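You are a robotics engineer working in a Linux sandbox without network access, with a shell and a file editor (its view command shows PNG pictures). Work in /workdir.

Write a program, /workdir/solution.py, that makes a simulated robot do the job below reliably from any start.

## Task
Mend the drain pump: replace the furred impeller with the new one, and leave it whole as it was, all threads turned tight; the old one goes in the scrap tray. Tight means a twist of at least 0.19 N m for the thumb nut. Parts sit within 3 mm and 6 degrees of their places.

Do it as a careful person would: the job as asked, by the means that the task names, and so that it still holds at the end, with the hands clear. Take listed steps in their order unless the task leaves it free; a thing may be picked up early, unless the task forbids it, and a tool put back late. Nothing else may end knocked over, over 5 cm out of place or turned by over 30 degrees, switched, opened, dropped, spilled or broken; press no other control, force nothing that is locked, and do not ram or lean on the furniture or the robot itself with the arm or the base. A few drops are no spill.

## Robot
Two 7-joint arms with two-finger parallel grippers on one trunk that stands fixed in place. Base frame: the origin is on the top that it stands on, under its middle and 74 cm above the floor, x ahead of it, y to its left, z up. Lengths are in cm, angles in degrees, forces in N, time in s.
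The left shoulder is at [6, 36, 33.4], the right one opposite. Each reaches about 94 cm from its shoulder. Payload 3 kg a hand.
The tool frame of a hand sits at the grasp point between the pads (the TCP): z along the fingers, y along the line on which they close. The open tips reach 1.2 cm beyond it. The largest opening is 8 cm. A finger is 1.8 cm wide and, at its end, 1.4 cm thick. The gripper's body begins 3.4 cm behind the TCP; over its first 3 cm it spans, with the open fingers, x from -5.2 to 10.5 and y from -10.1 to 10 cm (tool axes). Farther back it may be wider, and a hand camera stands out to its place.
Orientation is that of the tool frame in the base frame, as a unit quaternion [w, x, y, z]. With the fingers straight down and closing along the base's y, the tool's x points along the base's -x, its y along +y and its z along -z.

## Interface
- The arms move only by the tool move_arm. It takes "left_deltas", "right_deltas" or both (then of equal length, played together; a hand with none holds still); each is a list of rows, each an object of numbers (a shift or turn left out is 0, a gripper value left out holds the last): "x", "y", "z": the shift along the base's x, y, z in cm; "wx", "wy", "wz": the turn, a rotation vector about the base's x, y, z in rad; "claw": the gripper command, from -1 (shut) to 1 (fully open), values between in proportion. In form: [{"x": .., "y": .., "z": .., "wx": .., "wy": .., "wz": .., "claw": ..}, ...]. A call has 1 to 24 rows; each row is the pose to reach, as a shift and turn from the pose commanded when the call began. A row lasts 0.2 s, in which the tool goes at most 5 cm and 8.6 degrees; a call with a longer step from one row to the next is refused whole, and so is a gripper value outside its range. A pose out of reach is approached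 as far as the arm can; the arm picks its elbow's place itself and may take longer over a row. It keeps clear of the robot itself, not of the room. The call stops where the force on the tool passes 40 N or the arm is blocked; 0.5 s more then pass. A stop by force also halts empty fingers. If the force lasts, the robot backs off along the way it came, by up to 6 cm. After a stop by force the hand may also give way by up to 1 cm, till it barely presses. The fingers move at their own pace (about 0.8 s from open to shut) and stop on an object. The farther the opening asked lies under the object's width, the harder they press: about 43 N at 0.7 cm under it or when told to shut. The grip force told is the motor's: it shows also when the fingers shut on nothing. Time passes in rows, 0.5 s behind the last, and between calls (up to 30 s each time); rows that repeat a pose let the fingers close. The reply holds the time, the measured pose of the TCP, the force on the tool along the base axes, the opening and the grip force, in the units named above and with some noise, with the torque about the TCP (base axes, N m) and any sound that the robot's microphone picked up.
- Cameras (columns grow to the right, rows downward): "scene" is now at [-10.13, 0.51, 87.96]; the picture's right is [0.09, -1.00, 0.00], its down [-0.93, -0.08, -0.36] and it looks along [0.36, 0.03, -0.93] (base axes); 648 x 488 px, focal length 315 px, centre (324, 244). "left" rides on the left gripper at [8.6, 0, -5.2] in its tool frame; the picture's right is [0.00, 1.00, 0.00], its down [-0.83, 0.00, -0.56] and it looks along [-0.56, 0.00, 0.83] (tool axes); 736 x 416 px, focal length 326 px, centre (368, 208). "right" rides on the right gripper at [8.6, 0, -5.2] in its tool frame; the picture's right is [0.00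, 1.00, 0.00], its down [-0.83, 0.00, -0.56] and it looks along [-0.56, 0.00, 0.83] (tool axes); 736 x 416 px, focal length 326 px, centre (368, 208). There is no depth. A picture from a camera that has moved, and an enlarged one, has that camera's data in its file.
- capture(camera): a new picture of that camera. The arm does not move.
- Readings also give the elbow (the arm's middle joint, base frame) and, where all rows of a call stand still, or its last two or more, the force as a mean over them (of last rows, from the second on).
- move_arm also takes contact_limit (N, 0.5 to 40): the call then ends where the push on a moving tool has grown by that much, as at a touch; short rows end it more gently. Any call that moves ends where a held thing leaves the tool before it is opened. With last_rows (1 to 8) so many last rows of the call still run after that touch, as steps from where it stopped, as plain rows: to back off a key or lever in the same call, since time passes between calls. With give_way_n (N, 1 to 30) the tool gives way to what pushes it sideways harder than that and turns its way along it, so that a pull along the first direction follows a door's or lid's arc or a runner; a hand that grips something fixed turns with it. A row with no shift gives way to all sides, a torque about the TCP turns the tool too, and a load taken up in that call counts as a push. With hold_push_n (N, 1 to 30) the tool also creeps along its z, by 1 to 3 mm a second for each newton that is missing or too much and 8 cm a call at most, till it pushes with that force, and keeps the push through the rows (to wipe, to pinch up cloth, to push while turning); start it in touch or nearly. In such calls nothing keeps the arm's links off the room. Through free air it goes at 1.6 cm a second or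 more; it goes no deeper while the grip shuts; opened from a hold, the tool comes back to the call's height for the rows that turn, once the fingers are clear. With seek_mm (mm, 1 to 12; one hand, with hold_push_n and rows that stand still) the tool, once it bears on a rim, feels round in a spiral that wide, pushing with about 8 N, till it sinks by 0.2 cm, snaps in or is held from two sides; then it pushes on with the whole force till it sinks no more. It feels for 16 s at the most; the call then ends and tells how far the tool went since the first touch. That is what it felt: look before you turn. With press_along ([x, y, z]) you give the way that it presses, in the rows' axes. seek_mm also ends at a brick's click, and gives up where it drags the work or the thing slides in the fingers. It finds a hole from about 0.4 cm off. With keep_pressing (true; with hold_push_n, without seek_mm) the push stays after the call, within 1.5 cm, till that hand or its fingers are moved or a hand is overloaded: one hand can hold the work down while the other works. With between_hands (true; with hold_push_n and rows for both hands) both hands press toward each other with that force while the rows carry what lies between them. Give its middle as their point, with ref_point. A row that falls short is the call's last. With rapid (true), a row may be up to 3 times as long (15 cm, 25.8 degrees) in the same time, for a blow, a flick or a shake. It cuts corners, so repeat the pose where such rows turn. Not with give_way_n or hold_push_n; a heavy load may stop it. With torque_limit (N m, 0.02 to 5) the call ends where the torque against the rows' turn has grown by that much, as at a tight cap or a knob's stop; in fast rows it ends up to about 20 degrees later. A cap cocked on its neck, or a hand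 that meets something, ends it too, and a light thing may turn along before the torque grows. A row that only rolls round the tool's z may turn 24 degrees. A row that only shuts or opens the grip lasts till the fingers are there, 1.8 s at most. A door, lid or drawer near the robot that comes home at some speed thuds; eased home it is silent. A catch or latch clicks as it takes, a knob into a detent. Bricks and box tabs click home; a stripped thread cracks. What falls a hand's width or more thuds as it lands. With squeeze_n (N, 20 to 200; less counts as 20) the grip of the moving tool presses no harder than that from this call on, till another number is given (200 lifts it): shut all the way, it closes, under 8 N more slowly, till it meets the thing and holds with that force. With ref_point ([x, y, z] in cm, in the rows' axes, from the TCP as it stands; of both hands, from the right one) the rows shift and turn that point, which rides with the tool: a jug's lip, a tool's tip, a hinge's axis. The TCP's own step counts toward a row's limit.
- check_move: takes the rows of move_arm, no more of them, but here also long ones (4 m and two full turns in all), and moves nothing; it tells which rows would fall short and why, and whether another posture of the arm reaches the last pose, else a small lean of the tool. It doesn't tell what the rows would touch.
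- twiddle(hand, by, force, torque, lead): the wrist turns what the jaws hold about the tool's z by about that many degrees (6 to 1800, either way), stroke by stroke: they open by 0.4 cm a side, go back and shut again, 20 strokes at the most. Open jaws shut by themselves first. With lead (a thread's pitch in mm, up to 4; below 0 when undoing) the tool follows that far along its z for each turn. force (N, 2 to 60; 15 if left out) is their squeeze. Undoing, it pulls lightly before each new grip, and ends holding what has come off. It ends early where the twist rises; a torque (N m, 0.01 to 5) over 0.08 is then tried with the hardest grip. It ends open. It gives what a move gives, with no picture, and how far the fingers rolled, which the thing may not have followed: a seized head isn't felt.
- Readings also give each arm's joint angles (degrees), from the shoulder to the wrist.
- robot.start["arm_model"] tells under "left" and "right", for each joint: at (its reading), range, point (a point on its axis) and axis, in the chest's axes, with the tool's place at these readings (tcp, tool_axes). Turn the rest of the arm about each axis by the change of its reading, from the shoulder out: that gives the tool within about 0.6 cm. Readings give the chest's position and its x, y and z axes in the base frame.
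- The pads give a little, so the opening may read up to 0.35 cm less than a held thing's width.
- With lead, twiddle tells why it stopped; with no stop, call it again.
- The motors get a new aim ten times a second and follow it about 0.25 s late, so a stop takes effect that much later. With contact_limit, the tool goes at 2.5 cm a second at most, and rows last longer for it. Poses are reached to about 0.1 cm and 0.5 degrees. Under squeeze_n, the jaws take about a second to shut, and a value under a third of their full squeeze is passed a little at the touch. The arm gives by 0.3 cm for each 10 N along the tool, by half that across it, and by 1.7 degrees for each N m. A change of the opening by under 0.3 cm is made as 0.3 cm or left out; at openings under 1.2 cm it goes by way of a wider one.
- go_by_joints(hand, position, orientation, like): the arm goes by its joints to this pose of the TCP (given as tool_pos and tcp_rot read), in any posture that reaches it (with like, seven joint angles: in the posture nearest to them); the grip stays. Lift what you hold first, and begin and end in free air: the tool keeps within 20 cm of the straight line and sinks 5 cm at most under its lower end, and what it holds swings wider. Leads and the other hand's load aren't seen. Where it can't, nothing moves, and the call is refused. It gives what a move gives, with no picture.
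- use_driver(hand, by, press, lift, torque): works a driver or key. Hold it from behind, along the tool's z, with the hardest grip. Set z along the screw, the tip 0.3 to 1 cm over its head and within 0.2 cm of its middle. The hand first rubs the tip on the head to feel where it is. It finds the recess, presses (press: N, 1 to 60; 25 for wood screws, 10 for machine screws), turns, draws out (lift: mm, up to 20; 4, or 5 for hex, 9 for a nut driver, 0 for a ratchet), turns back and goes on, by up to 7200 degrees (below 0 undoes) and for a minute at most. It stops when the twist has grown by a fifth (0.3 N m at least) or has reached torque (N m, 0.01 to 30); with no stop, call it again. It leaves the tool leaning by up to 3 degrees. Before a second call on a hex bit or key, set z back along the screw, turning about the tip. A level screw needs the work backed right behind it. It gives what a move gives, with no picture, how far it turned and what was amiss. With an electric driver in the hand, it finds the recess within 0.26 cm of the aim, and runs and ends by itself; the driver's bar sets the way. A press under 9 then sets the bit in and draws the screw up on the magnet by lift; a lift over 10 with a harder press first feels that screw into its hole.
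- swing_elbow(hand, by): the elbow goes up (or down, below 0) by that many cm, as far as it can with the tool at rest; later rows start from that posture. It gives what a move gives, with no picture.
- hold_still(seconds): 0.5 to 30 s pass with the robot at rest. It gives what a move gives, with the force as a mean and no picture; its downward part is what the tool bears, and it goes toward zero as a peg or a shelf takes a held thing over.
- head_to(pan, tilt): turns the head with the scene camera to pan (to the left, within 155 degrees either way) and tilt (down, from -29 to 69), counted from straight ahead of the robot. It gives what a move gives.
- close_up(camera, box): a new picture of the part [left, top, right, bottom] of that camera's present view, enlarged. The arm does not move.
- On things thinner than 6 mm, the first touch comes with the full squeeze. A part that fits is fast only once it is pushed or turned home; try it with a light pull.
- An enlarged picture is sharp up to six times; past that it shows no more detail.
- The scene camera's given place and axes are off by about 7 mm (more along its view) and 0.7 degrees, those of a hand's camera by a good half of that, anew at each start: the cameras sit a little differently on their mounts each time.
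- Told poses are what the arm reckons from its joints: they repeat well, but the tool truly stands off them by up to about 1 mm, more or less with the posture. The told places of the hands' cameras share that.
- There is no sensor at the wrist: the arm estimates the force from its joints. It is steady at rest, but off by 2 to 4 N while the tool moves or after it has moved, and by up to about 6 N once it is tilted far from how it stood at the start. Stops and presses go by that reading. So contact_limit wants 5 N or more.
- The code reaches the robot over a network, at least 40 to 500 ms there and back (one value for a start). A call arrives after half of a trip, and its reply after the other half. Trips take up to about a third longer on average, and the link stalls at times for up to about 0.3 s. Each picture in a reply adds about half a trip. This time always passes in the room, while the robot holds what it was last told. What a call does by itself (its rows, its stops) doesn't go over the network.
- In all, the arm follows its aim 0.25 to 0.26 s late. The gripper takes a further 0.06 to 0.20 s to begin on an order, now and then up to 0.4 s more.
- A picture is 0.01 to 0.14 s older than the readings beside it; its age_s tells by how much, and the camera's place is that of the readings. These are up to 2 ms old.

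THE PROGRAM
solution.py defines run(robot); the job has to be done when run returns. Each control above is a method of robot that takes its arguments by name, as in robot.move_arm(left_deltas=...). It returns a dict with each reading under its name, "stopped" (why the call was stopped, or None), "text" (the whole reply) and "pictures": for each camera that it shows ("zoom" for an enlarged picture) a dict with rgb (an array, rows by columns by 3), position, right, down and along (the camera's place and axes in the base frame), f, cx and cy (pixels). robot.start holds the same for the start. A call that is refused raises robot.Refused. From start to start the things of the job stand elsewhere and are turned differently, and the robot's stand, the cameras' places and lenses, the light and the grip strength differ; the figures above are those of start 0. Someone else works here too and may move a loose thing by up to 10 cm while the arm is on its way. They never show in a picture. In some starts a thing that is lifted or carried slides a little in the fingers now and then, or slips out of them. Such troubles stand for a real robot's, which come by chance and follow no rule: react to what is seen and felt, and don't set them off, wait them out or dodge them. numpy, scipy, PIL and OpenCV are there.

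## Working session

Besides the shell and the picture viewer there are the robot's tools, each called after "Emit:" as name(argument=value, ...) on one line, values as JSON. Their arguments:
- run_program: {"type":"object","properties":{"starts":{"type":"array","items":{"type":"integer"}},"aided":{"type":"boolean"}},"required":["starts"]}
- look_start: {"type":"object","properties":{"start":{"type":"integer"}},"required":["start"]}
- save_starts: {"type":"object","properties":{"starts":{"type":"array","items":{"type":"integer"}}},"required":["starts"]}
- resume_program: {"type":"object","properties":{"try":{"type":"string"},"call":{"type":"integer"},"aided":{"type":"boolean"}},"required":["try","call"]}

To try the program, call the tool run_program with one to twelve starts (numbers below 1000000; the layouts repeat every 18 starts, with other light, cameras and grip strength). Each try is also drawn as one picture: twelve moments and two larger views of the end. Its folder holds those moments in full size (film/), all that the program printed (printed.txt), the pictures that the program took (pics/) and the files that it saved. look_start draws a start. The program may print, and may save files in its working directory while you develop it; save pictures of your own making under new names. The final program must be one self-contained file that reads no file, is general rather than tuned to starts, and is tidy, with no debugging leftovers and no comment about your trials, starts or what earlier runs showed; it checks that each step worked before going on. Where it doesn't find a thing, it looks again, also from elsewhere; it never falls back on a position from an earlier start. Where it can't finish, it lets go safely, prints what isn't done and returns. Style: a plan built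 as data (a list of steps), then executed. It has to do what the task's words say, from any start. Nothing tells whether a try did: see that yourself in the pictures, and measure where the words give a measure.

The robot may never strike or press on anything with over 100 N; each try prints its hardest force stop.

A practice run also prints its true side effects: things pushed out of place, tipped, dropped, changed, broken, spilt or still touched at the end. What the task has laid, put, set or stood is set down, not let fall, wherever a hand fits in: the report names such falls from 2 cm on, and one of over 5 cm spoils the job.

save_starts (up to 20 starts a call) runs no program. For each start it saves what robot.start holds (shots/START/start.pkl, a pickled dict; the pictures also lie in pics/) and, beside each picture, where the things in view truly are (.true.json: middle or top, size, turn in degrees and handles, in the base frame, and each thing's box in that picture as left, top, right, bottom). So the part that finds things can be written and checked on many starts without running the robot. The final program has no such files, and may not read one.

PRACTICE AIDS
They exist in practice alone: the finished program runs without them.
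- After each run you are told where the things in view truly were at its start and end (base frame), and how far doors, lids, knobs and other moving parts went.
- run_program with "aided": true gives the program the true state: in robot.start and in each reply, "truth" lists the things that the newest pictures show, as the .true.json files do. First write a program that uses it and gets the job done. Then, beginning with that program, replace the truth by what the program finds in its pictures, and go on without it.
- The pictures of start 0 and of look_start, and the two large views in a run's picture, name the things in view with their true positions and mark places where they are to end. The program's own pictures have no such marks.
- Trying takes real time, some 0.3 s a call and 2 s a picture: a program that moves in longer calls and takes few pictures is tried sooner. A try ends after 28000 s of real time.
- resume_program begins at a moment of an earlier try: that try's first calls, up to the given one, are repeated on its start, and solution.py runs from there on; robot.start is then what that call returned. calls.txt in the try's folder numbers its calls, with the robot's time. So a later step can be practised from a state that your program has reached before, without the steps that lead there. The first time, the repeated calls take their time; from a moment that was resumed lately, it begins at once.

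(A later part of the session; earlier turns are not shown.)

```bash
cd /workdir && cat my/p/c_vision.py my/p/d_arm.py
```

```text
# ---------------------------------------------------------------- seeing

# Hue and strength are the angle and length of (log(red / green), log(blue / green)) against the picture's middle tone.
# Each colour: hue, its tolerance, least and most strength.
COLOURS = {"red": (-3, 28, 0.5, 9), "brass": (-80, 20, 0.28, 9), "tan": (-60, 25, 0.2, 0.8), "cream": (-70, 30, 0.1, 0.35),
           "green": (-150, 35, 0.15, 9), "blue": (130, 32, 0.3, 9)}
SEEN, DIRECTIONS = 0.55, 8


class View:
    """A hand camera's picture, with the tool at this place and the jaws so wide; fix is how the camera sits on its mount."""

    def __init__(self, picture, place, width, fix):
        axes = Rotation.from_matrix(np.array([picture["right"], picture["down"], picture["along"]], float).T)
        self.tool = pose(place, axes.as_matrix() @ CAMERA_MOUNT[:3, :3].T)
        self.mount, self.hand = self.tool @ CAMERA_MOUNT, (finger_shapes(width), self.tool)
        self.cam = self.mount @ fix
        self.focal, self.centre = picture["f"], np.array([picture["cx"], picture["cy"]], float)
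        self.size = np.array(picture["rgb"].shape[1::-1])
        smooth = cv2.GaussianBlur(picture["rgb"].astype(np.float32), (0, 0), 1.0)
        self.tone, levels = np.log(smooth + 20), np.log(smooth + 10)
        self.grain = max(float(np.median(np.abs(np.diff(self.tone, axis=1)).mean(2))), 0.0025)
        chroma = levels[..., [0, 2]] - levels[..., [1]]
        red, blue = np.moveaxis(chroma - np.median(chroma, axis=(0, 1)), 2, 0)
        self.hue, self.strength = np.degrees(np.arctan2(blue, red)), np.hypot(red, blue)
        self.light = levels[..., 1] - np.median(levels[..., 1])

    def project(self, points, cam=None):
        local = apply(inverse(self.cam if cam is None else cam), points)
        return local[..., :2] / np.maximum(local[..., 2:], 0.5) * self.focal + self.centre

    def inside(self, uv, margin=4):
        return np.all((uv > margin) & (uv < self.size - margin), axis=-1)

    def shows(self, points, bodies):
        return self.inside(self.project(points)) & ~hidden([self.hand, *bodies], self.cam[:3, 3], points)

    def likeness(self, kind):
        """How much each pixel looks like a colour, like paper or like an edge, from 0 to 1."""
        if kind in COLOURS:
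            hue, tolerance, least, most = COLOURS[kind]
            strong = np.minimum(2.5 * self.strength / least - 1.6, 4 - 3 * self.strength / most).clip(0, 1)
            return strong * np.exp(-(wrapped(self.hue - hue) / tolerance) ** 4)
        if kind == "grey":
            return (2 - self.strength / 0.11).clip(0, 1)
        if kind == "paper":
            return self.likeness("grey") * np.clip(self.light * 4, 0, 1)
        slope = np.sqrt(sum(np.square(d).mean(2) for d in np.gradient(self.tone, axis=(0, 1)))) / self.grain
        return cv2.dilate(np.clip(slope / 4 - 0.5, 0, 1), np.ones((3, 3)))

    def edge_maps(self):
        """For each direction, how near each pixel is to an edge that faces that way, rather than to clutter."""
        dv, du = np.gradient(self.tone, axis=(0, 1))
        slope = np.sqrt((du * du + dv * dv).mean(2)) + 1e-6
        edge, maps = np.clip(slope / self.grain / 3 - 0.7, 0, 1), []
        for k in range(DIRECTIONS):
            cos, sin = math.cos(k * math.pi / DIRECTIONS), math.sin(k * math.pi / DIRECTIONS)
            facing = np.square(du * cos + dv * sin).mean(2) / slope ** 2
            maps.append(cv2.GaussianBlur(cv2.dilate(edge * facing ** 5, np.ones((5, 5))), (0, 0), 1.5))
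        return np.array(maps) - 0.5 * np.mean(maps, axis=0)

    def uncovered(self, bodies):
        """The pixels in which none of these bodies shows."""
        v, u = np.mgrid[2:self.size[1]:4, 2:self.size[0]:4]
        rays = np.c_[(np.c_[u.ravel(), v.ravel()] - self.centre) / self.focal, np.ones(u.size)]
        covered = hidden([self.hand, *bodies], self.cam[:3, 3], apply(self.cam, 200 * rays)).reshape(u.shape)
        return 1 - cv2.resize(cv2.dilate(covered.astype(np.float32), np.ones((3, 3))), tuple(self.size))

    def steps_near(self, uv, normals, reach):
        """The places and strengths of the steps in tone along each normal."""
        offsets = np.arange(-reach - 2, reach + 3, dtype=float)
        profile = 0
        for side in (-2, 0, 2):
            at = (uv + side * normals[:, ::-1] * [1, -1] - 0.5)[:, None] + offsets[:, None] * normals[:, None]
            profile += cv2.remap(self.tone, at.astype(np.float32), None, cv2.INTER_LINEAR, borderMode=cv2.BORDER_REPLICATE) / 3
        slope = np.sqrt(np.square(profile[:, 2:] - profile[:, :-2]).mean(2)) / 2 / self.grain
        before, here, after = slope[:, :-2], slope[:, 1:-1], slope[:, 2:]
        peak = (here >= before) & (here > after) & (here > 2.5)
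        places = offsets[2:-2] + 0.5 * (before - after) / np.minimum(before - 2 * here + after, -1e-9) * peak
        return places, np.where(peak, here / (here + 6), 0)


def sweep(thing, views, bodies, middle, reach, step):
    """The upright pose within reach of middle at which the thing's marks match best, and how well: 1 for each view."""
    evidence = []
    for view in views:
        uncovered = view.uncovered(bodies)
        for kind, points in thing.marks.items():
            likeness = view.likeness(kind.removeprefix("not "))
            evidence.append((view, points, (-likeness if kind.startswith("not ") else 1.25 * likeness - 0.25) * uncovered))
    count = sum(len(points) for kind, points in thing.marks.items() if not kind.startswith("not "))

    def best_of(middle, reach, step, yaws):
        offsets = np.arange(-reach, reach + step / 2, step)
        places = middle + lattice(offsets, offsets, [0])
        scores = np.zeros((len(yaws), len(places)))
        for (k, yaw), (view, points, match) in itertools.product(enumerate(yaws), evidence):
            uv = view.project(places[:, None] + points @ rot("z", yaw).T) - 0.5
            scores[k] += cv2.remap(match, uv.astype(np.float32), None, cv2.INTER_LINEAR).sum(1) / count
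        k, i = np.unravel_index(scores.argmax(), scores.shape)
        near = (scores[k] >= scores[k, i] - 0.02) & (np.linalg.norm(places - places[i], axis=1) < 1)
        return places[near].mean(0), yaws[k], scores[k, i]

    turn = math.degrees(step / thing.radius)
    place, yaw, _ = best_of(np.array(middle, float), reach, step, np.arange(0, thing.symmetry, max(turn, 4)))
    place, yaw, score = best_of(place, 2 * step, step / 4, yaw + np.arange(-6, 7))
    return upright(*place, yaw), score


def orientations(part, least, most):
    """Evenly spread turns of a part with its tilt between these bounds."""
    spins = np.arange(0, part.symmetry, 60 / part.radius)
    return [rot("ZYZ", (toward, tilt, spin - toward)) for tilt in range(least, most + 1, 20) for spin in spins
            for toward in np.linspace(0, 360, max(1, round(16 * math.sin(math.radians(tilt)))), endpoint=False)]


def scan(part, views, turns, middle, supports, cover, reach, step=0.6):
    """Rough poses near middle, the likeliest first, at which a part may lie on the bench or on the supports."""
    centre, offsets = part.hull.mean(0), np.arange(-reach, reach + step / 2, step)
    places = middle + lattice(offsets, offsets, np.arange(step, 15, step))
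    gaps = distance(supports, places)
    wanted = (gaps > 0.1) & (np.minimum(gaps, places[:, 2]) < 3.5)
    places, gaps, evidence, found = places[wanted], gaps[wanted], [], []
    for view in views:
        maps = np.concatenate([view.edge_maps(), [view.likeness(part.colour) - 0.3]]) * view.uncovered(cover)
        local = apply(inverse(view.cam), places).astype(np.float32)
        evidence.append((view, np.vstack(maps).astype(np.float32), local, view.shows(places, supports + cover)))
    for turn in turns:
        height = -((part.hull - centre) @ turn[2]).min()
        lies = (places[:, 2] > height - step / 2) & ((places[:, 2] < height + step / 2) | (gaps < min(height, 2.5) + step))
        T, scores = pose(middle - turn @ centre, turn), np.zeros(len(places))
        for view, maps, local, shown in evidence:
            points, along = outline(part.shapes, T, view.cam[:3, 3], 0.25)
            some = np.linspace(0, len(points) - 1, 48).astype(int)
            points, along, inner = points[some], along[some], np.arange(48) % 4 == 0
            du, dv = (view.project(apply(T, points + 0.01 * along)) - view.project(apply(T, points))).T
            layers = np.where(inner, DIRECTIONS, np.round(np.arctan2(du, -dv) / math.pi * DIRECTIONS) % DIRECTIONS)
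            spokes = np.where(inner[:, None], 0.7, 1) * (points - centre) @ turn.T @ view.cam[:3, :3]
            x, y, z = (local[lies & shown, axis, None] + spokes[:, axis].astype(np.float32) for axis in range(3))
            if len(z):
                u, v = x / z * view.focal + (view.centre[0] - 0.5), y / z * view.focal + (view.centre[1] - 0.5)
                v = v.clip(0, view.size[1] - 1) + layers * view.size[1]
                scores[lies & shown] += cv2.remap(maps, u.astype(np.float32), v.astype(np.float32), cv2.INTER_NEAREST).mean(1) - 0.15
        for _ in range(3):
            best = scores.argmax()
            found.append((scores[best], pose(places[best] - turn @ centre, turn)))
            scores[np.abs(places - places[best]).max(1) < 2] = 0
    return [T for _, T in sorted(found, key=lambda pair: -pair[0])]


def fit(terms, spread, start=None, reaches=(8, 5, 3, 2)):
    """Fit outlines to edges. A term is (view, shapes, place, other bodies), where place(x) gives the camera's and the
    body's pose. spread is how far each number in x may be from 0. Gives x and the share of the outlines found."""
    spread = np.asarray(spread, float)
    x = np.zeros(len(spread)) if start is None else start
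    for reach in reaches:
        found = []
        for view, shapes, place, others in terms:
            cam, T = place(x)
            gap = 5 * apart(cam, T)[0] / view.focal
            points, along = outline(shapes, T, cam[:3, 3], gap, [view.hand, *others])
            keep = view.inside(view.project(apply(T, points), cam))
            if keep.sum() < 15:
                continue
            points, along = points[keep], along[keep]
            uv = view.project(apply(T, points), cam)
            normals = unit(view.project(apply(T, points + 0.01 * along), cam) - uv)[:, ::-1] * [-1, 1]
            moved = [view.project(apply(T, points), cam) for cam, T in map(place, x + np.diag(spread / 100))]
            slopes = 100 * ((np.array(moved) - uv) * normals).sum(2).T
            found.append((slopes, *view.steps_near(uv, normals, reach)))
        if not found:
            return x, 0.0
        slopes, places, strengths = (np.concatenate(column) for column in zip(*found))
        change = np.zeros(len(x))
        for width in np.geomspace(reach / 2, max(reach / 5, 0.6), 8):
            pull = strengths * np.exp(-0.5 * ((places - (slopes @ change)[:, None]) / width) ** 2)
            pull /= (pull.sum(1, keepdims=True) + 0.15) * 4 * width ** 2
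            change = np.linalg.solve(slopes.T @ (slopes * pull.sum(1, keepdims=True)) + np.eye(len(x)),
                                     slopes.T @ (pull * places).sum(1) - x / spread)
        x = x + change * spread
    return x, ((np.abs(places - (slopes @ change)[:, None]) < 1.3) & (strengths > 0)).any(1).mean()


def best_fit(terms, spread, tries, enough):
    """Fit from scattered starts until enough of the outline lies on edges."""
    starts = np.random.default_rng(0).normal(size=(tries, len(spread))) * spread
    starts[0] = 0
    best = None
    for start in starts:
        x, support = fit(terms, spread, start)
        if best is None or support > best[1]:
            best = x, support
        if best[1] >= enough:
            break
    return best


def fit_body(views, shapes, T, others, spread, tries=1, enough=0.75):
    """The pose near T at which a body fits the pictures, and the share of its outline found there."""
    terms = [(view, shapes, lambda x, view=view: (view.cam, T @ nudge(x)), others) for view in views]
    x, support = best_fit(terms, spread, tries, enough)
    return T @ nudge(x), support


# ---------------------------------------------------------------- the arms

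CAMERA_MOUNT = pose((8.626, 0, -5.183), rot("y", -34.2) @ rot("z", 90))
UPPER_ARM, FOREARM, WRIST_OFFSET, HAND_LENGTH = 32.66, 39.28, 8.8, 21.04
FOREARM_BALLS = ((0, 0), (0.15, 0), (0.3, 0), (0.45, 0), (0, 7.5), (0.2, 7.5))
WRIST_SWING, LEAST_BEND = 155, -8
TRAVEL_STEP, TURN_STEP, ROLL_STEP, ROWS = 3.0, 8.0, 23.0, 24
SHUT, WIDE = 0.0, 8.0
FEEL, GIVE_ALONG, GIVE_ACROSS = 8.0, 0.03, 0.015

POST = [Rod(4.7, 0, 6), Rod(2.2, 0, 9), Block((-10, 8), (-2.5, 2.5), (8.5, 10.5)), Rod(2.2, 0, 80, (0, 0, 10), rot("y", -11))]
BASES = [shape for side in (-1, 1) for shape in (
    Block((-9.4, 13), (27 * side, 45 * side), (0, 5)), Rod(7, 0, 24, (6, 36 * side, 0)), Rod(7.5, 24, 41, (6, 36 * side, 0)))]


def finger_shapes(width):
    return [shape for s in (-1, 1) for shape in (
        Block((-0.85, 0.85), (s * (width / 2 + 0.05), s * (width / 2 + 1.4)), (-0.55, 1), plain=True),
        Block((-1, 1), (s * (width / 2 + 1), s * (width / 2 + 2.6)), (-3.4, -0.6), plain=True))]


def pad_edges(width):
    """The edges of the finger pads as the hand's own camera sees them."""
    return [Lines(((0.88, inner, 0.97), (0.88, outer, 0.97)), ((0.88, outer, 0.8), (0.88, outer, -0.52)),
                  ((-0.88, inner, -0.52), (-0.88, outer * 0.98, -0.52)), ((-0.88, inner, -0.52), (-0.88, inner, 0.1)))
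            for inner, outer in ((s * width / 2, s * (width / 2 + 0.925)) for s in (-1, 1))]


def hand_balls(opening):
    """The hand as balls in the tool frame: their middles and radii."""
    def on_fingers(xs, outs, zs):
        return lattice(xs, np.outer((-1, 1), np.add(outs, opening / 2)).ravel(), zs)
    groups = [(on_fingers((-0.47, 0.47), (0.43, 1), (0.77, -0.05)), 0.45), (on_fingers([0], [1.2], [-1.2]), 1.0),
              (on_fingers([0], [1.7], [-2.6]), 1.0), (lattice((-1.2, 1.2), np.linspace(-9.1, 9.1, 11), [-4.4]), 1.05),
              (lattice([0], np.linspace(-8, 8, 7), [-8]), 2.5), (lattice([-4], (-0.5, 0.5), (-6, -8)), 1.5),
              (lattice((8.5, 10), (-0.5, 0.5), (-5.6, -7.6)), 1.25), (lattice([5], [0], [-9]), 2.5),
              (lattice([0], [0], (-13, -18, -23, -27)), 5.0), (lattice([4.4], [4.4], [-14.5]), 3.0)]
    return np.vstack([middles for middles, _ in groups]), np.concatenate([np.full(len(middles), r) for middles, r in groups])


def room_below(tools, opening):
    """How far the hand may sink from each tool pose before it is all but on the bench."""
    middles, radii = hand_balls(opening)
    tips = tools[..., 2, 3] - np.abs(tools[..., 2, :3]) @ np.add(FINGER_TIP, (0, opening / 2 + 1.4, 0))
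    others = apply_all(tools, middles[radii >= 1])[..., 2] - radii[radii >= 1]
    return np.minimum(tips - 0.1, others.min(-1) - 0.4)


def most_upright(part, grasp):
    """The pose, tipped as little as the hand allows and on the bench or just over it, in which this grasp can leave a part."""
    turns = Rotation.from_rotvec(np.outer(range(-175, 181, 5), grasp[:3, 1]), degrees=True).as_matrix()
    poses = np.array([pose((0, 0, -(part.hull @ turn[2]).min()), turn) for turn in turns])
    gaps = -room_below(poses @ grasp, part.grip.opening).clip(None, 0)
    best = np.where((gaps < 1.2) & (tilt_of(poses @ grasp) > 101), tilt_of(poses) + 15 * gaps, np.inf).argmin()
    return raised(poses[best], gaps[best] + 0.01 * (gaps[best] > 0))


def stretch(start, goal, step=TRAVEL_STEP):
    """Evenly spaced poses on the straight way to a goal that is turned by less than half a turn."""
    length, angle = apart(start, goal)
    count = max(1, math.ceil(length / step), math.ceil(angle / TURN_STEP))
    turn = Rotation.from_matrix(goal[:3, :3] @ start[:3, :3].T).as_rotvec()
    return [pose(start[:3, 3] + share * (goal - start)[:3, 3], Rotation.from_rotvec(share * turn).as_matrix() @ start[:3, :3])
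            for share in np.arange(1, count + 1) / count]


def rolling(start, degrees, rise=0.0, step=ROLL_STEP):
    """Poses that turn a downward tool about the upright; above 0 undoes a right-hand thread."""
    count = max(1, math.ceil(abs(degrees) / step))
    return [raised(start, share * rise) @ upright(yaw=-share * degrees) for share in np.arange(1, count + 1) / count]


class Arm:
    """One arm with its gripper and camera. T is where the tool is, aim where it was last told to be."""

    def __init__(self, robot, side):
        self.robot, self.side, self.sign = robot, side, 1 if side == "left" else -1
        self.model, self.chest = robot.start["arm_model"][side], np.array(robot.start["chest position"])
        self.shoulder = self.chest + self.model["point"][0]
        self.fix, self.calibrated, self.refused = np.eye(4), False, []
        self.read(robot.start)
        self.aim = self.T

    def read(self, reply):
        def value(name):
            return reply[f"{self.side}_{name}"]
        w, x, y, z = value("tcp_rot")
        self.T = pose(value("tool_pos"), Rotation.from_quat((x, y, z, w)).as_matrix())
        self.width, self.joints = value("width"), np.array(value("joint angles"))
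        self.force, self.twist = np.array(value("contact_force")), value("ft_torque")[2]

    @property
    def yaw(self):
        return self.angles(self.aim)[0]

    def look(self):
        """Take a picture. The tool has to hang free: its pose is also taken as its aim."""
        view = View(self.robot.capture(camera=self.side)["pictures"][self.side], self.T[:3, 3], self.width, self.fix)
        self.T = self.aim = view.tool
        return view

    def rows(self, poses, **extra):
        rows, last = [], np.zeros(3)
        for T in poses:
            turn = Rotation.from_matrix(T[:3, :3] @ self.aim[:3, :3].T).as_rotvec()
            last = min((turn + 2 * math.pi * k * unit(turn) for k in (0, -1)), key=lambda way: np.linalg.norm(way - last))
            numbers = map(float, [*(T - self.aim)[:3, 3], *last])
            rows.append(dict(zip(("x", "y", "z", "wx", "wy", "wz"), numbers), **extra))
        return {f"{self.side}_deltas": rows}

    def move(self, poses, opening=None, **options):
        """Go through the poses. Gives True where a limit among the options ended the motion."""
        claw = {} if opening is None else {"claw": opening / 4 - 1}
        for first in range(0, len(poses), ROWS):
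            some = poses[first:first + ROWS]
            try:
                reply = self.robot.move_arm(**self.rows(some, **claw), **options)
            except self.robot.Refused as refusal:
                raise Trouble(f"a move was refused: {refusal}") from refusal
            self.read(reply)
            stop = reply["stopped"] or ("out of reach" if "out of reach" in reply["text"] else None)
            self.aim = self.T if stop else some[-1]
            if stop and ("as much as was asked" in stop or "by the amount asked" in stop):
                return True
            if stop and ("out of reach" in stop or "blocked" in stop):
                self.refused.append(some[-1])
            if stop:
                raise Trouble(f"the {self.side} arm was stopped: {stop}")
        return False

    def jaws(self, opening, **options):
        self.move([self.aim], opening, **options)

    def feel_to(self, *goals, limit=FEEL, step=0.5):
        """Go straight from goal to goal, gently; gives True at a touch."""
        poses = [self.aim]
        for goal in goals:
            poses += stretch(poses[-1], goal, step)
        return self.move(poses[1:], contact_limit=limit)

    def come_down(self, tool, beyond=0.0, limit=FEEL):
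        """Come straight down on a pose, making good the arm's own error shortly before; gives True at a touch."""
        for _ in range(2):
            if not self.feel_to(raised(tool, self.aim[2, 3] - tool[2, 3] - 0.3), raised(tool, 2.7), limit=limit):
                break
        else:
            return True
        self.aim = self.T
        return self.feel_to(raised(tool, 2.4), raised(tool, -beyond), limit=limit, step=0.2)

    def press(self, force):
        """Press straight down harder and harder, making good how the arm bends sideways under the load, and ease off."""
        place, idle = self.T[:3, 3], self.force
        for share in (0.3, 0.55, 0.8, 1, 1, 1):
            amends = (place - self.T[:3, 3] + GIVE_ACROSS * (self.force - idle)) * (1, 1, 0)
            self.move([pose(amends) @ self.aim] * 6, hold_push_n=share * force)
        self.move([pose(place - self.aim[:3, 3] + (0, 0, GIVE_ALONG * force)) @ self.aim] * 2)

    def raise_elbow(self):
        """Bring the elbow back up once it has wandered far round."""
        if abs(self.joints[2]) > 40:
            with contextlib.suppress(self.robot.Refused):
                self.read(self.robot.swing_elbow(hand=self.side, by=20))
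                self.aim = self.T

    def first_short(self, poses):
        """The index of the first pose that the robot says it would not reach; their number if none."""
        some = np.unique(np.linspace(len(poses) - 1, 0, ROWS).round().astype(int))
        found = re.search(r"fall short: rows? (\d+)", self.robot.check_move(**self.rows([poses[k] for k in some]))["text"])
        return some[int(found.group(1)) - 1] if found else len(poses)

    def links(self, joints):
        """The tool's pose, and each joint's point and axis, at these joint angles."""
        T, points, axes = pose(self.chest), [], []
        for point, axis, angle in zip(self.model["point"], self.model["axis"], np.radians(joints - self.model["at"])):
            points.append(apply(T, point))
            axes.append(T[:3, :3] @ axis)
            turn = cv2.Rodrigues(np.multiply(axis, angle))[0]
            T = T @ pose(point - turn @ point, turn)
        return T @ pose(self.model["tcp"], np.transpose(self.model["tool_axes"])), np.array(points), np.array(axes)

    @property
    def bodies(self):
        """The hand, the shoulder, the upper arm and the forearm as they stand now."""
        _, points, axes = self.links(self.joints)
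        found = [([Block((-5.2, 10.5), (-10.1, 10), (-11, 1.2)), Rod(6, -31, -11)], self.T)]
        for start, end in (points[1] + np.outer((-7, 7), axes[1]), points[[1, 2]], points[[3, 5]]):
            turn = Rotation.align_vectors([end - start], [(0, 0, 1)])[0].as_matrix()
            found.append(([Rod(6, -5, np.linalg.norm(end - start) + 5)], pose(start, turn)))
        return found

    def joints_along(self, poses):
        """The joint angles at each pose, as the robot turns its joints as little as it can."""
        joints, found = self.joints, []
        for goal in poses:
            for share in (1 / 3, 1 / 2, 1):
                T, points, axes = self.links(joints)
                slopes = np.c_[np.cross(axes, T[:3, 3] - points) / 100, axes].T
                gap = np.r_[(goal - T)[:3, 3] / 100, cv2.Rodrigues(goal[:3, :3] @ T[:3, :3].T)[0].ravel()]
                joints = joints + np.degrees(slopes.T @ np.linalg.solve(slopes @ slopes.T + 1e-5 * np.eye(6), share * gap))
            found.append(joints)
        return found

    def limbs(self, joints):
        """The two bends of the elbow, then the middles of the forearm's balls, at these joint angles."""
        _, points, axes = self.links(joints)
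        return [*points[2:4], *(points[4] + share * (points[3] - points[4]) - aside * axes[5] for share, aside in FOREARM_BALLS)]

    def easy_yaw(self, places):
        """The yaw in the middle of the wrist's range, for a tool at each place."""
        out = places - self.shoulder
        return np.degrees(np.arctan2(out[..., 1], out[..., 0])) - 45 * self.sign

    def angles(self, tools):
        """Yaw, pitch and roll of tool poses, with the yaw counted within the wrist's range."""
        yaw, roll, pitch = Rotation.from_matrix(tools[..., :3, :3] @ rot("y", 180)).as_euler("ZXY", degrees=True).T
        easy = self.easy_yaw(tools[..., :3, 3])
        return easy + wrapped(yaw - easy), pitch, roll

    def crossing(self, start, goal, swing=False):
        """Poses from start to goal that keep the wrist in its range: straight, or swinging round the shoulder."""
        def numbers(T):
            x, y, z = T[:3, 3] - self.shoulder
            return np.array([*((math.hypot(x, y), math.atan2(y, x)) if swing else (x, y)), z, *self.angles(T)])

        def tool(a, b, z, *angles):
            x, y = (a * math.cos(b), a * math.sin(b)) if swing else (a, b)
            return pose(self.shoulder + (x, y, z), pointing_down(*angles))

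        fine = np.array([tool(*row) for row in np.linspace(numbers(start), numbers(goal), 25)])
        lengths, angles = apart(fine[1:], fine[:-1])
        count = max(1, math.ceil(24 * max(lengths.max() / TRAVEL_STEP, angles.max() / TURN_STEP)))
        return [tool(*row) for row in np.linspace(numbers(start), numbers(goal), count + 1)[1:]]

    def posture(self, tools, opening):
        """For many tool poses at once, with the elbow up: the balls that make up the hand and the forearm,
        the arm's stretch, and how far the hand is bent down from the forearm."""
        middles, radii = hand_balls(opening)
        hand, axis = apply_all(tools, middles), tools[:, :3, 2]
        out = tools[:, :3, 3] - HAND_LENGTH * axis - self.shoulder
        right = unit(np.cross(axis, out))
        out -= WRIST_OFFSET * np.cross(right, axis)
        span, way = np.linalg.norm(out, axis=1, keepdims=True), unit(out)
        along = (span ** 2 + UPPER_ARM ** 2 - FOREARM ** 2) / (2 * span)
        elbow = along * way + np.sqrt(np.maximum(UPPER_ARM ** 2 - along ** 2, 0)) * unit((0, 0, 1) - way[:, 2:] * way)
        forearm = np.stack([out + share * (elbow - out) + aside * right for share, aside in FOREARM_BALLS], axis=1)
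        bend = np.degrees(np.arcsin((np.cross(axis, unit(out - elbow)) * unit(np.cross(way, (0, 0, 1)))).sum(1)))
        balls = np.concatenate([hand, self.shoulder + forearm], axis=1)
        return balls, np.r_[radii, [5.5] * len(FOREARM_BALLS)], span[:, 0], bend
```

```bash
cd /workdir && cat my/p/e_bench.py
```

```text
# ---------------------------------------------------------------- the bench: what stands where, and where an arm can go

HOVER, CEILING, ELBOW_ROOM, FOREARM_ROOM, JOINT_ROOM = 6.0, 46.0, 12.5, 6.5, 4.0
BACK_OF_BENCH = [Block((45, 150), (-200, 200), (0, 150))]


def leaning_cost(tools, most=80):
    """The cost of each tool pose for not pointing straight down: infinite where it leans too far or to a side."""
    lean = 180 - tilt_of(tools)
    return np.where((lean > most) | (np.abs(tools[:, 2, 1]) > 0.36), np.inf, lean / 5)


def shunning(tools, failed):
    """The extra cost of tool poses for being like one that has failed."""
    length, angle = apart(tools, failed)
    return np.where((length < 1.5) & (angle < 6), np.inf, 10 * np.exp(-length / 4 - angle / 25))


class Bench:
    def __init__(self, robot):
        self.arms = [Arm(robot, side) for side in ("left", "right")]
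        self.pump, self.tray, self.leaflet = make_pump(), make_tray(), make_leaflet()
        self.parts = [make_nut("left nut", STUD_Y), make_nut("right nut", -STUD_Y), make_plate(), make_housing(),
                      make_impeller("furred impeller", "tan"), make_impeller("new impeller", "blue")]
        self.things = {thing.name: thing for thing in (self.pump, self.tray, self.leaflet, *self.parts)}
        self.worker, self.overviews = None, []

    def bodies(self, *skip):
        """The bodies of all that has been found, without these things and what they carry."""
        found = [thing for thing in self.things.values() if not thing.lost and thing not in skip and thing.carrier not in skip]
        return [(POST + BASES, np.eye(4))] + [thing.body for thing in found]

    def other(self, arm):
        return self.arms[1 - self.arms.index(arm)]

    def carried_by(self, carrier):
        return [part for part in self.parts if part.carrier is carrier]

    # ---- going places

    def effort(self, arm, tools, opening, skip=(), margin=0.2, wary=True):
        """How awkward each tool pose is for an arm: infinite where it is out of reach or too near to something,
        and if wary, also where the arm has failed before."""
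        balls, radii, span, bend = arm.posture(tools, opening)
        swing = np.abs(arm.angles(tools)[0] - arm.easy_yaw(tools[:, :3, 3]))
        cost = (32 - span).clip(0) ** 2 / 10 + (span - 62).clip(0) ** 2 / 8 + (swing / 100) ** 2
        cost[(span < 20) | (span > 70.5) | (swing > WRIST_SWING) | (bend < LEAST_BEND)] = np.inf
        cost[room_below(tools, opening) < 0] = np.inf
        cost += sum(shunning(tools, refused) for refused in arm.refused if wary)
        arms = [(BASES, np.eye(4)), *(self.other(arm).bodies if arm is self.worker else ())]
        things = self.bodies(*skip)[1:] + [(BACK_OF_BENCH, self.pump.T)]
        for bodies, sizes, wished, weight in ((things, radii, 3.5, 1), ([(POST, np.eye(4))], radii.clip(0, 4.5), 8, 1 / 6),
                                              (arms, radii.clip(0, 4.5), 7, 1)):
            open_ = np.isfinite(cost)
            gaps = (distance(bodies, balls[open_]) - sizes).min(1, initial=FAR)
            cost[open_] += np.where(gaps < margin, np.inf, weight * (wished - gaps).clip(0) ** 2)
        return cost

    def add_effort(self, cost, weight, arm, tools, *details):
        """The costs with the weighted effort of the tool poses added; it is worked out only where they are finite."""
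        cost, open_ = cost.copy(), np.isfinite(cost)
        if open_.any():
            cost[open_] += weight * self.effort(arm, tools[open_], *details)
        return cost

    def effort_to_work(self, arm, tools, part, carrier):
        """The effort of coming down on each tool pose to take or leave a part there; on the pump, only upright."""
        on_pump = carrier is self.pump
        cost, skip = leaning_cost(tools, 4 if on_pump else 80), (part, self.pump) if on_pump else (part,)
        if on_pump and isinstance(part, Nut):
            low, high = self.free_swing(arm, part)
            cost += np.abs(arm.angles(tools)[0] - (low + high) / 2) / 3 + (2000 / (high - low) if high > low else np.inf)
        for rise, weight in ((0, 1), (HOVER / 2, 0.1), (HOVER, 0.1)):
            cost = self.add_effort(cost, weight, arm, raised(tools, rise), part.grip.opening, skip)
        return cost

    def free_swing(self, arm, nut):
        """The ends of the longest run of yaws through which a hand has room to turn on a nut's stud."""
        seat = self.pump.T @ nut.seats[0]
        yaws = arm.easy_yaw(seat[:3, 3]) + np.arange(-150, 151, 5)
        tools = np.array([nut.tool(yaw, seat) for yaw in yaws])
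        free = np.isfinite(self.effort(arm, tools, nut.grip.opening, (nut, self.pump), margin=1.0))
        runs = [list(run) for is_free, run in itertools.groupby(range(len(yaws)), free.__getitem__) if is_free]
        longest = max(runs, key=len, default=[0])
        return yaws[longest[0]], yaws[longest[-1]]

    def first_barred(self, arm, poses):
        """The index of the first pose that the arm can't follow with its elbow and forearm clear; their number if none.
        Where a joint comes to its end, the robot swings the elbow round, so it may be anywhere."""
        joints, (low, high) = np.array([arm.joints, *arm.joints_along(poses)]), np.transpose(arm.model["range"])
        limbs, back = np.array([arm.limbs(angles) for angles in joints]), [(BACK_OF_BENCH, self.pump.T)]
        elbow, to_end = distance(back, limbs[:, :2]).min(1), np.minimum(joints - low, high - joints).min(1)
        elbow[to_end < min(JOINT_ROOM, to_end[0] - 1)] = distance(back, arm.shoulder) - UPPER_ARM
        now, *slack = np.minimum(elbow - ELBOW_ROOM, distance(self.bodies(arm)[1:], limbs[:, 2:]).min(1) - FOREARM_ROOM)
        return min([arm.first_short(poses)] + [k for k, spare in enumerate(slack) if spare < min(0, now - 0.1)])

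    def clear_ways(self, arm, lead_in, goal, opening):
        """Ways on from a lead-in to a pose in free air that keep the hand and its load off all things, the lowest first."""
        start, load = [arm.aim, *lead_in][-1], self.carried_by(arm)
        for floor, swing in itertools.product(np.arange(min(start[2, 3], goal[2, 3]), CEILING + 3, 3), (False, True)):
            first, last = (raised(T, max(0, min(floor, CEILING) - T[2, 3])) for T in (start, goal))
            across = arm.crossing(first, last, swing)
            tools = np.array(lead_in + across)
            if (np.isfinite(self.effort(arm, tools, opening, load, margin=1.2, wary=False)).all()
                    and all(distance(self.bodies(part), apply_all(tools @ part.offset, part.hull)).min() > 1.8 for part in load)):
                yield lead_in + stretch(start, first) + across + stretch(last, goal)

    def travel(self, arm, goal, opening=None, onward=()):
        """Go to a pose, if need be by first stepping out from the trunk, where there is a way and the arm can go onward.
        An empty hand opens as asked on the way."""
        for lead_in in ([], stretch(arm.aim, pose((12, 0, 0)) @ arm.aim)):
            for way in itertools.islice(self.clear_ways(arm, lead_in, goal, max(arm.width, opening or 0)), 6):
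                whole = [*way, *onward]
                barred = self.first_barred(arm, whole)
                if barred == len(whole):
                    arm.move(way, opening)
                    return True
                if barred >= len(way) - 2:
                    return False
        return False

    def go_over_easiest(self, arm, tools, cost, opening=None, rise=HOVER):
        """Go to rise above the cheapest tool pose that the arm can come down on from there; gives its index, or None."""
        arm.raise_elbow()
        for _ in range(40):
            best = cost.argmin()
            if not np.isfinite(cost[best]):
                return None
            over = raised(tools[best], rise)
            if self.travel(arm, over, opening, stretch(over, tools[best], 2)):
                return best
            arm.refused.append(tools[best])
            cost = cost + shunning(tools, tools[best])
        return None

    def overview_pose(self, arm, turn):
        return pose((30, 20 * arm.sign, CEILING), pointing_down(-turn * arm.sign, 18))

    def park(self, arm):
        """Swing an arm out to its own side, or else back to where it overlooked the bench."""
        asides = [arm.shoulder * (1, 1, 0) + rot("z", turn * arm.sign) @ (44, 0, 38) for turn in (60, 90)]
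        places = [pose(aside, pointing_down(arm.easy_yaw(aside))) for aside in asides] + [self.overview_pose(arm, 90)]
        arm.raise_elbow()
        if not any(self.travel(arm, place) for place in places):
            raise Trouble(f"the {arm.side} arm can't get out of the way")

    def put_to_work(self, arm):
        if arm is not self.worker:
            self.park(self.other(arm))
            self.worker = arm
        if not arm.calibrated:
            self.calibrate(arm)

    # ---- looking

    def view_of(self, arm, point, away, wish, earlier=()):
        """A picture with this point in its middle, if possible from so far away, near the wished yaw, and unlike earlier ones."""
        choices = lattice(range(0, 360, 15), (-15, 0, 15, 30), (away, away + 12))
        tools = np.array([pose(point, pointing_down(yaw, pitch)) @ pose(-apply(CAMERA_MOUNT, (0, 0, far)))
                          for yaw, pitch, far in choices])
        (yaws, pitches, fars), cams = choices.T, tools @ CAMERA_MOUNT
        cost = self.effort(arm, tools, WIDE, margin=2) + np.abs(wrapped(yaws - wish)) / 6 + np.abs(pitches) / 10
        cost += 30 * (fars > away) + 10 * (pitches < 0)
        cost += 20 * np.array([hidden(self.bodies()[:1], cam[:3, 3], np.array([point]))[0] for cam in cams])
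        cost += sum(40 * np.exp(-(tilt_of(inverse(view.cam) @ cams) / 25) ** 2) for view in earlier)
        cost[tools[:, 2, 3] > CEILING] = np.inf
        return None if self.go_over_easiest(arm, tools, cost, WIDE, rise=0) is None else arm.look()

    def survey(self):
        """Find the leaflet, the pump, the tray and the new impeller from above; look from more sides while one is missing."""
        wanted = {self.leaflet: 1.5, self.pump: 1.0, self.tray: 1.5, self.things["new impeller"]: 0.7}
        arms = sorted(self.arms, key=lambda arm: arm.sign * arm.T[1, 3])
        for arm in arms:
            inward = pose((30, 20 * arm.sign, max(arm.T[2, 3], 35)), arm.T[:3, :3])
            arm.move(stretch(arm.aim, inward), WIDE)
        for turns in ((45, 135, 90), (180, -45, 0)):
            for arm, turn in itertools.product(arms, turns):
                arm.move(arm.crossing(arm.aim, self.overview_pose(arm, turn)))
                self.overviews.append(arm.look())
            for thing in wanted:
                thing.lost = True
            for thing, step in wanted.items():
                T, score = sweep(thing, self.overviews, self.bodies(), (40, 0, 0), 54, step)
                if score > 0.8:
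                    thing.stand(T)
            if not any(thing.lost for thing in wanted):
                break
        for thing in wanted:
            if thing.lost and thing is not self.leaflet:
                raise Trouble(f"the {thing.name} is nowhere to be seen")
        if self.pump.T[:2, 0] @ self.pump.T[:2, 3] < 0:
            self.pump.stand(self.pump.T @ upright(yaw=180))
        for part in self.parts[:-1]:
            part.stand(self.pump.T @ part.seats[0], self.pump)

    def calibrate(self, arm):
        """Learn how the arm's camera sits on the hand, and where the pump is, from its finger pads and three views."""
        pump, easy = self.pump, arm.easy_yaw(self.pump.T[:3, 3])
        middle = apply(pump.T, (0, 0, 8))
        views = [self.view_of(arm, middle, away, easy + turn) for away, turn in ((30, 0), (21, -75), (21, 75))]
        views = [view for view in views if view]
        if len(views) < 2:
            raise Trouble(f"the {arm.side} hand can't look at the pump")

        def pad_terms(fix):
            return [(view, pad_edges(arm.width), lambda x, view=view: (view.mount @ fix @ nudge(x[:6]), view.tool), [])
                    for view in views]

        def pump_terms(fix, T):
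            pieces = [(pump.shapes, np.eye(4))] + [(part.shapes, part.offset) for part in self.carried_by(pump)]
            return [(view, shapes, lambda x, view=view, offset=offset: (view.mount @ fix @ nudge(x[:6]), T @ upright(*x[6:]) @ offset),
                     [(other, T @ place) for other, place in pieces if other is not shapes] + self.bodies(pump))
                    for view in views for shapes, offset in pieces]

        x, _ = best_fit(pad_terms(np.eye(4)), (0.3, 0.3, 0.5, 0.01, 0.01, 0.01), 40, 0.9)
        fix, guesses = nudge(x[:6]), [upright(*pump.T[:2, 3], 0, yaw_of(pump.T))]
        for view in views:
            view.cam = view.mount @ fix
        if not any(other.calibrated for other in self.arms):
            rough, _ = sweep(pump, views, self.bodies(pump), guesses[0][:3, 3], 3, 0.5)
            guesses = [rough, rough @ upright(yaw=180)]
        spread = (0.15, 0.1, 0.15, 0.5, 0.5, 0.5, 0.3, 0.3, 0.05, 1.5)
        fits = [(*best_fit(pad_terms(fix) + pump_terms(fix, T), spread, 4, 0.7), T) for T in guesses]
        x, support, T = max(fits, key=lambda found: found[1])
        if support < SEEN:
            raise Trouble(f"the {arm.side} camera's pictures don't match the pump")
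        arm.fix, arm.calibrated = fix @ nudge(x[:6]), True
        pump.stand(T @ upright(*x[6:]))

    def refresh_pump(self, view):
        others = self.bodies(self.pump) + [part.body for part in self.carried_by(self.pump)]
        T, support = fit_body([view], *self.pump.body, others, (0.08, 0.08, 0.005, 0.01, 0.01, 0.1))
        if support > SEEN:
            self.pump.stand(T)

    def fit_part(self, view, part, start):
        """The pose near start at which a picture shows a part that is at rest, and the share of its outline found."""
        across, along = part.play if part.carrier is self.pump else (0.2, 0.01)
        spread = (across, across, along, 0.1, 0.1, 4) if part.level else (0.1, 0.1, 0.1, 2, 2, 2)
        return fit_body([view], part.shapes, start, self.bodies(part), spread, tries=6)

    def see_on_pump(self, view, part):
        """Whether the picture shows the part on the pump, about where it is believed to be; notes its exact pose."""
        self.refresh_pump(view)
        T, support = self.fit_part(view, part, part.T)
        if support > SEEN:
            part.stand(T, self.pump)
        return support > SEEN

    def see_loose(self, view, thing, reach=14):
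        """Whether the picture shows a loose thing within reach of where it was last; notes its pose."""
        last, step = thing.T, max(0.3, reach / 70) if thing in self.parts else 0.8
        T, score = sweep(thing, [view], self.bodies(thing, thing.carrier or thing), last[:3, 3], reach, step)
        seen = score > 0.35
        if thing in self.parts:
            yaws = range(0, thing.symmetry, 15) if thing.symmetry < 90 else [0]
            starts = [last] + [T @ upright(yaw=yaw) for yaw in yaws if seen and thing.level]
            T, support = max((self.fit_part(view, thing, start) for start in starts), key=lambda found: found[1])
            seen = support > SEEN
        if seen:
            turns = round(wrapped(yaw_of(last) - yaw_of(T)) / thing.symmetry)
            thing.stand(T @ upright(yaw=turns * thing.symmetry), thing.carrier)
        return seen

    def lookalikes(self, part):
        """The bodies, not being parts, that have this part's colour."""
        return [(COIL, self.pump.T)] if part.colour == "brass" else []

    def best_lie(self, views, part, starts, dismissed, spread=(0.4, 0.4, 0.4, 8, 8, 8)):
        """Fit a part from each start, away from its twin and from dismissed places.
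        Gives the best credit, for outline, colour, being in sight and resting on something, and that pose."""
        others = self.bodies(part)
        colours = [view.likeness(part.colour) * view.uncovered(self.lookalikes(part)) for view in views]
        taken = dismissed + [other.centre for other in self.parts if other is not part and other.radius == part.radius]

        def tried(start):
            T, support = fit_body(views, part.shapes, start, others, spread)
            hull, centre = apply(T, part.hull), apply(T, part.hull.mean(0))
            inner = centre + 0.7 * (hull - centre)
            pixels = [view.project(inner[view.shows(inner, others)]).astype(int) for view in views]
            shown = np.concatenate([colour[uv[:, 1], uv[:, 0]] for colour, uv in zip(colours, pixels)])
            if len(shown) < len(inner) / 2 or any(np.linalg.norm(centre - place) < 1.5 for place in taken):
                return 0.0, T
            gap = min(hull[:, 2].min(), distance(others, np.vstack([hull, T[:3, 3]])).min())
            doubts = (1 - len(shown) / len(views) / len(inner)) / 4, (0.7 - shown.mean()) / 2, max(-gap - 0.1, gap - 0.7)
            return support - np.clip(doubts, 0, 0.25).sum(), T
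        return max(map(tried, starts), key=lambda pair: pair[0])

    def see_fallen(self, views, part, T, reach, dismissed):
        """How well, and in which pose, pictures from several sides best show the part lying within reach of T."""
        supports, cover = self.bodies(part, self.leaflet)[1:], self.bodies(self.pump, self.tray, part) + self.lookalikes(part)
        middle = apply(T, part.hull.mean(0)) * (1, 1, 0)
        credit, T = self.best_lie(views, part, [T, *(raised(self.pump.T @ part.seats[0], by) for by in (0, 0.8))], dismissed)
        for least, most in ((0, 20), (40, 180)):
            if credit < 0.85:
                starts = scan(part, views, orientations(part, least, most), middle, supports, cover, reach)
                credit, T = self.best_lie(views, part, [T, *starts[:20]], dismissed)
        half = pose((0, 0, part.hull[:, 2].max() / 2))
        flips = [pose(turn=rot("x", angle)) @ inverse(half) for angle in (0, 180)]
        spun = [T @ half @ flip @ upright(yaw=spin) for flip in flips for spin in range(0, part.symmetry, 20)]
        flat = [upright(*(T @ half)[:2, 3], 0, yaw_of(T)) @ half @ flip for flip in flips]
        credit, T = self.best_lie(views, part, flat, dismissed, (0.4, 0.4, 0.02, 0.1, 0.1, 8))
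        return max((credit + 0.04, T), self.best_lie(views, part, spun, dismissed), key=lambda pair: pair[0])

    def note_lie(self, part, T):
        """Note that a part has been found at this pose: on its place on the pump, in the tray or loose."""
        off_seat = (inverse(self.pump.T) @ T)[:3, 3] - part.seats[0, :3, 3]
        in_tray = np.abs(apply(inverse(self.tray.T) @ T, part.hull.mean(0)))
        carrier, floor = (self.tray, TRAY_FLOOR) if np.all(in_tray < (5.9, 4.4, 3)) else (None, 0)
        if tilt_of(T) < 4 and np.hypot(*off_seat[:2]) < 0.3 and -0.3 < off_seat[2] < 1.2:
            part.stand(upright(*T[:3, 3], yaw_of(T)), self.pump)
        elif tilt_of(T) < 5 and T[2, 3] < floor + 0.25:
            part.stand(upright(*T[:2, 3], floor, yaw_of(T)), carrier)
        else:
            part.stand(T, carrier)

    def views_of(self, point, away):
        """Pictures of a point from up to three sides, taken one by one."""
        views = []
        for turn in (0, 115, -115):
            view = self.view_of(self.worker, point, away, self.worker.easy_yaw(point) + turn, views)
            if view:
                views.append(view)
                yield view

    def search(self, thing):
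        """Look for a loose thing from several sides, first at its last place and then around it; look closely at a find."""
        last, dismissed = thing.T, []
        for shift in ((0, 0, 0), *circle(20, 0, 6), *circle(40, 0, 10)):
            guess, views = pose(shift) @ last, []
            for view in self.views_of(np.r_[guess[:2, 3], 3], 29):
                if not thing.lost and self.see_loose(view, thing, reach=40):
                    return
                views.append(view)
            for _ in range(2 if thing in self.parts and len(views) > 1 else 0):
                credit, T = self.see_fallen(views, thing, guess, 15, dismissed)
                if credit < 0.5:
                    break
                centre = apply(T, thing.hull.mean(0))
                close = list(self.views_of(centre, 15 + thing.radius))
                credit, T = self.see_fallen(close if len(close) > 1 else close + views, thing, T, 3, dismissed)
                if credit > 0.65:
                    self.note_lie(thing, T)
                    return
                dismissed.append(centre)
        raise Trouble(f"the {thing.name} can't be found")

    def bareness(self, views, places, radius):
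        """For each place, the share of the bench within this radius that the pictures show bare; below 0 if they show something."""
        points = (places[:, None] + np.vstack([circle(radius, 0, 16), circle(radius / 2, 0, 8), [(0, 0, 0)]])).reshape(-1, 3)
        grey, seen = np.zeros(len(points)), np.zeros(len(points))
        for view in views:
            shown = view.shows(points, self.bodies())
            u, v = view.project(points[shown]).astype(int).T
            grey[shown] += view.likeness("grey")[v, u] > 0.2
            seen += shown
        grey, seen = grey.reshape(len(places), -1), seen.reshape(len(places), -1)
        return np.where((2 * grey < seen).sum(1) > 1, -1, (seen > 0).mean(1))

    def free_spots(self, part):
        """Upright poses on the bare bench around the pump, places by yaws, and the room that the part has in each."""
        offsets = np.arange(-36, 37, 3)
        places = self.pump.T[:3, 3] * (1, 1, 0) + lattice(offsets, offsets, [0])
        places = places[self.bareness(self.overviews, places, part.radius + 3) > 0.5]
        spots = np.array([upright(*place, yaw) for place in places for yaw in range(0, 360, 30)]).reshape(-1, 12, 4, 4)
        footprint = np.unique(np.c_[part.hull[:, :2].round(), np.ones(len(part.hull))], axis=0)
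        return spots, distance(self.bodies(part), apply_all(spots, footprint)).min(2)
```

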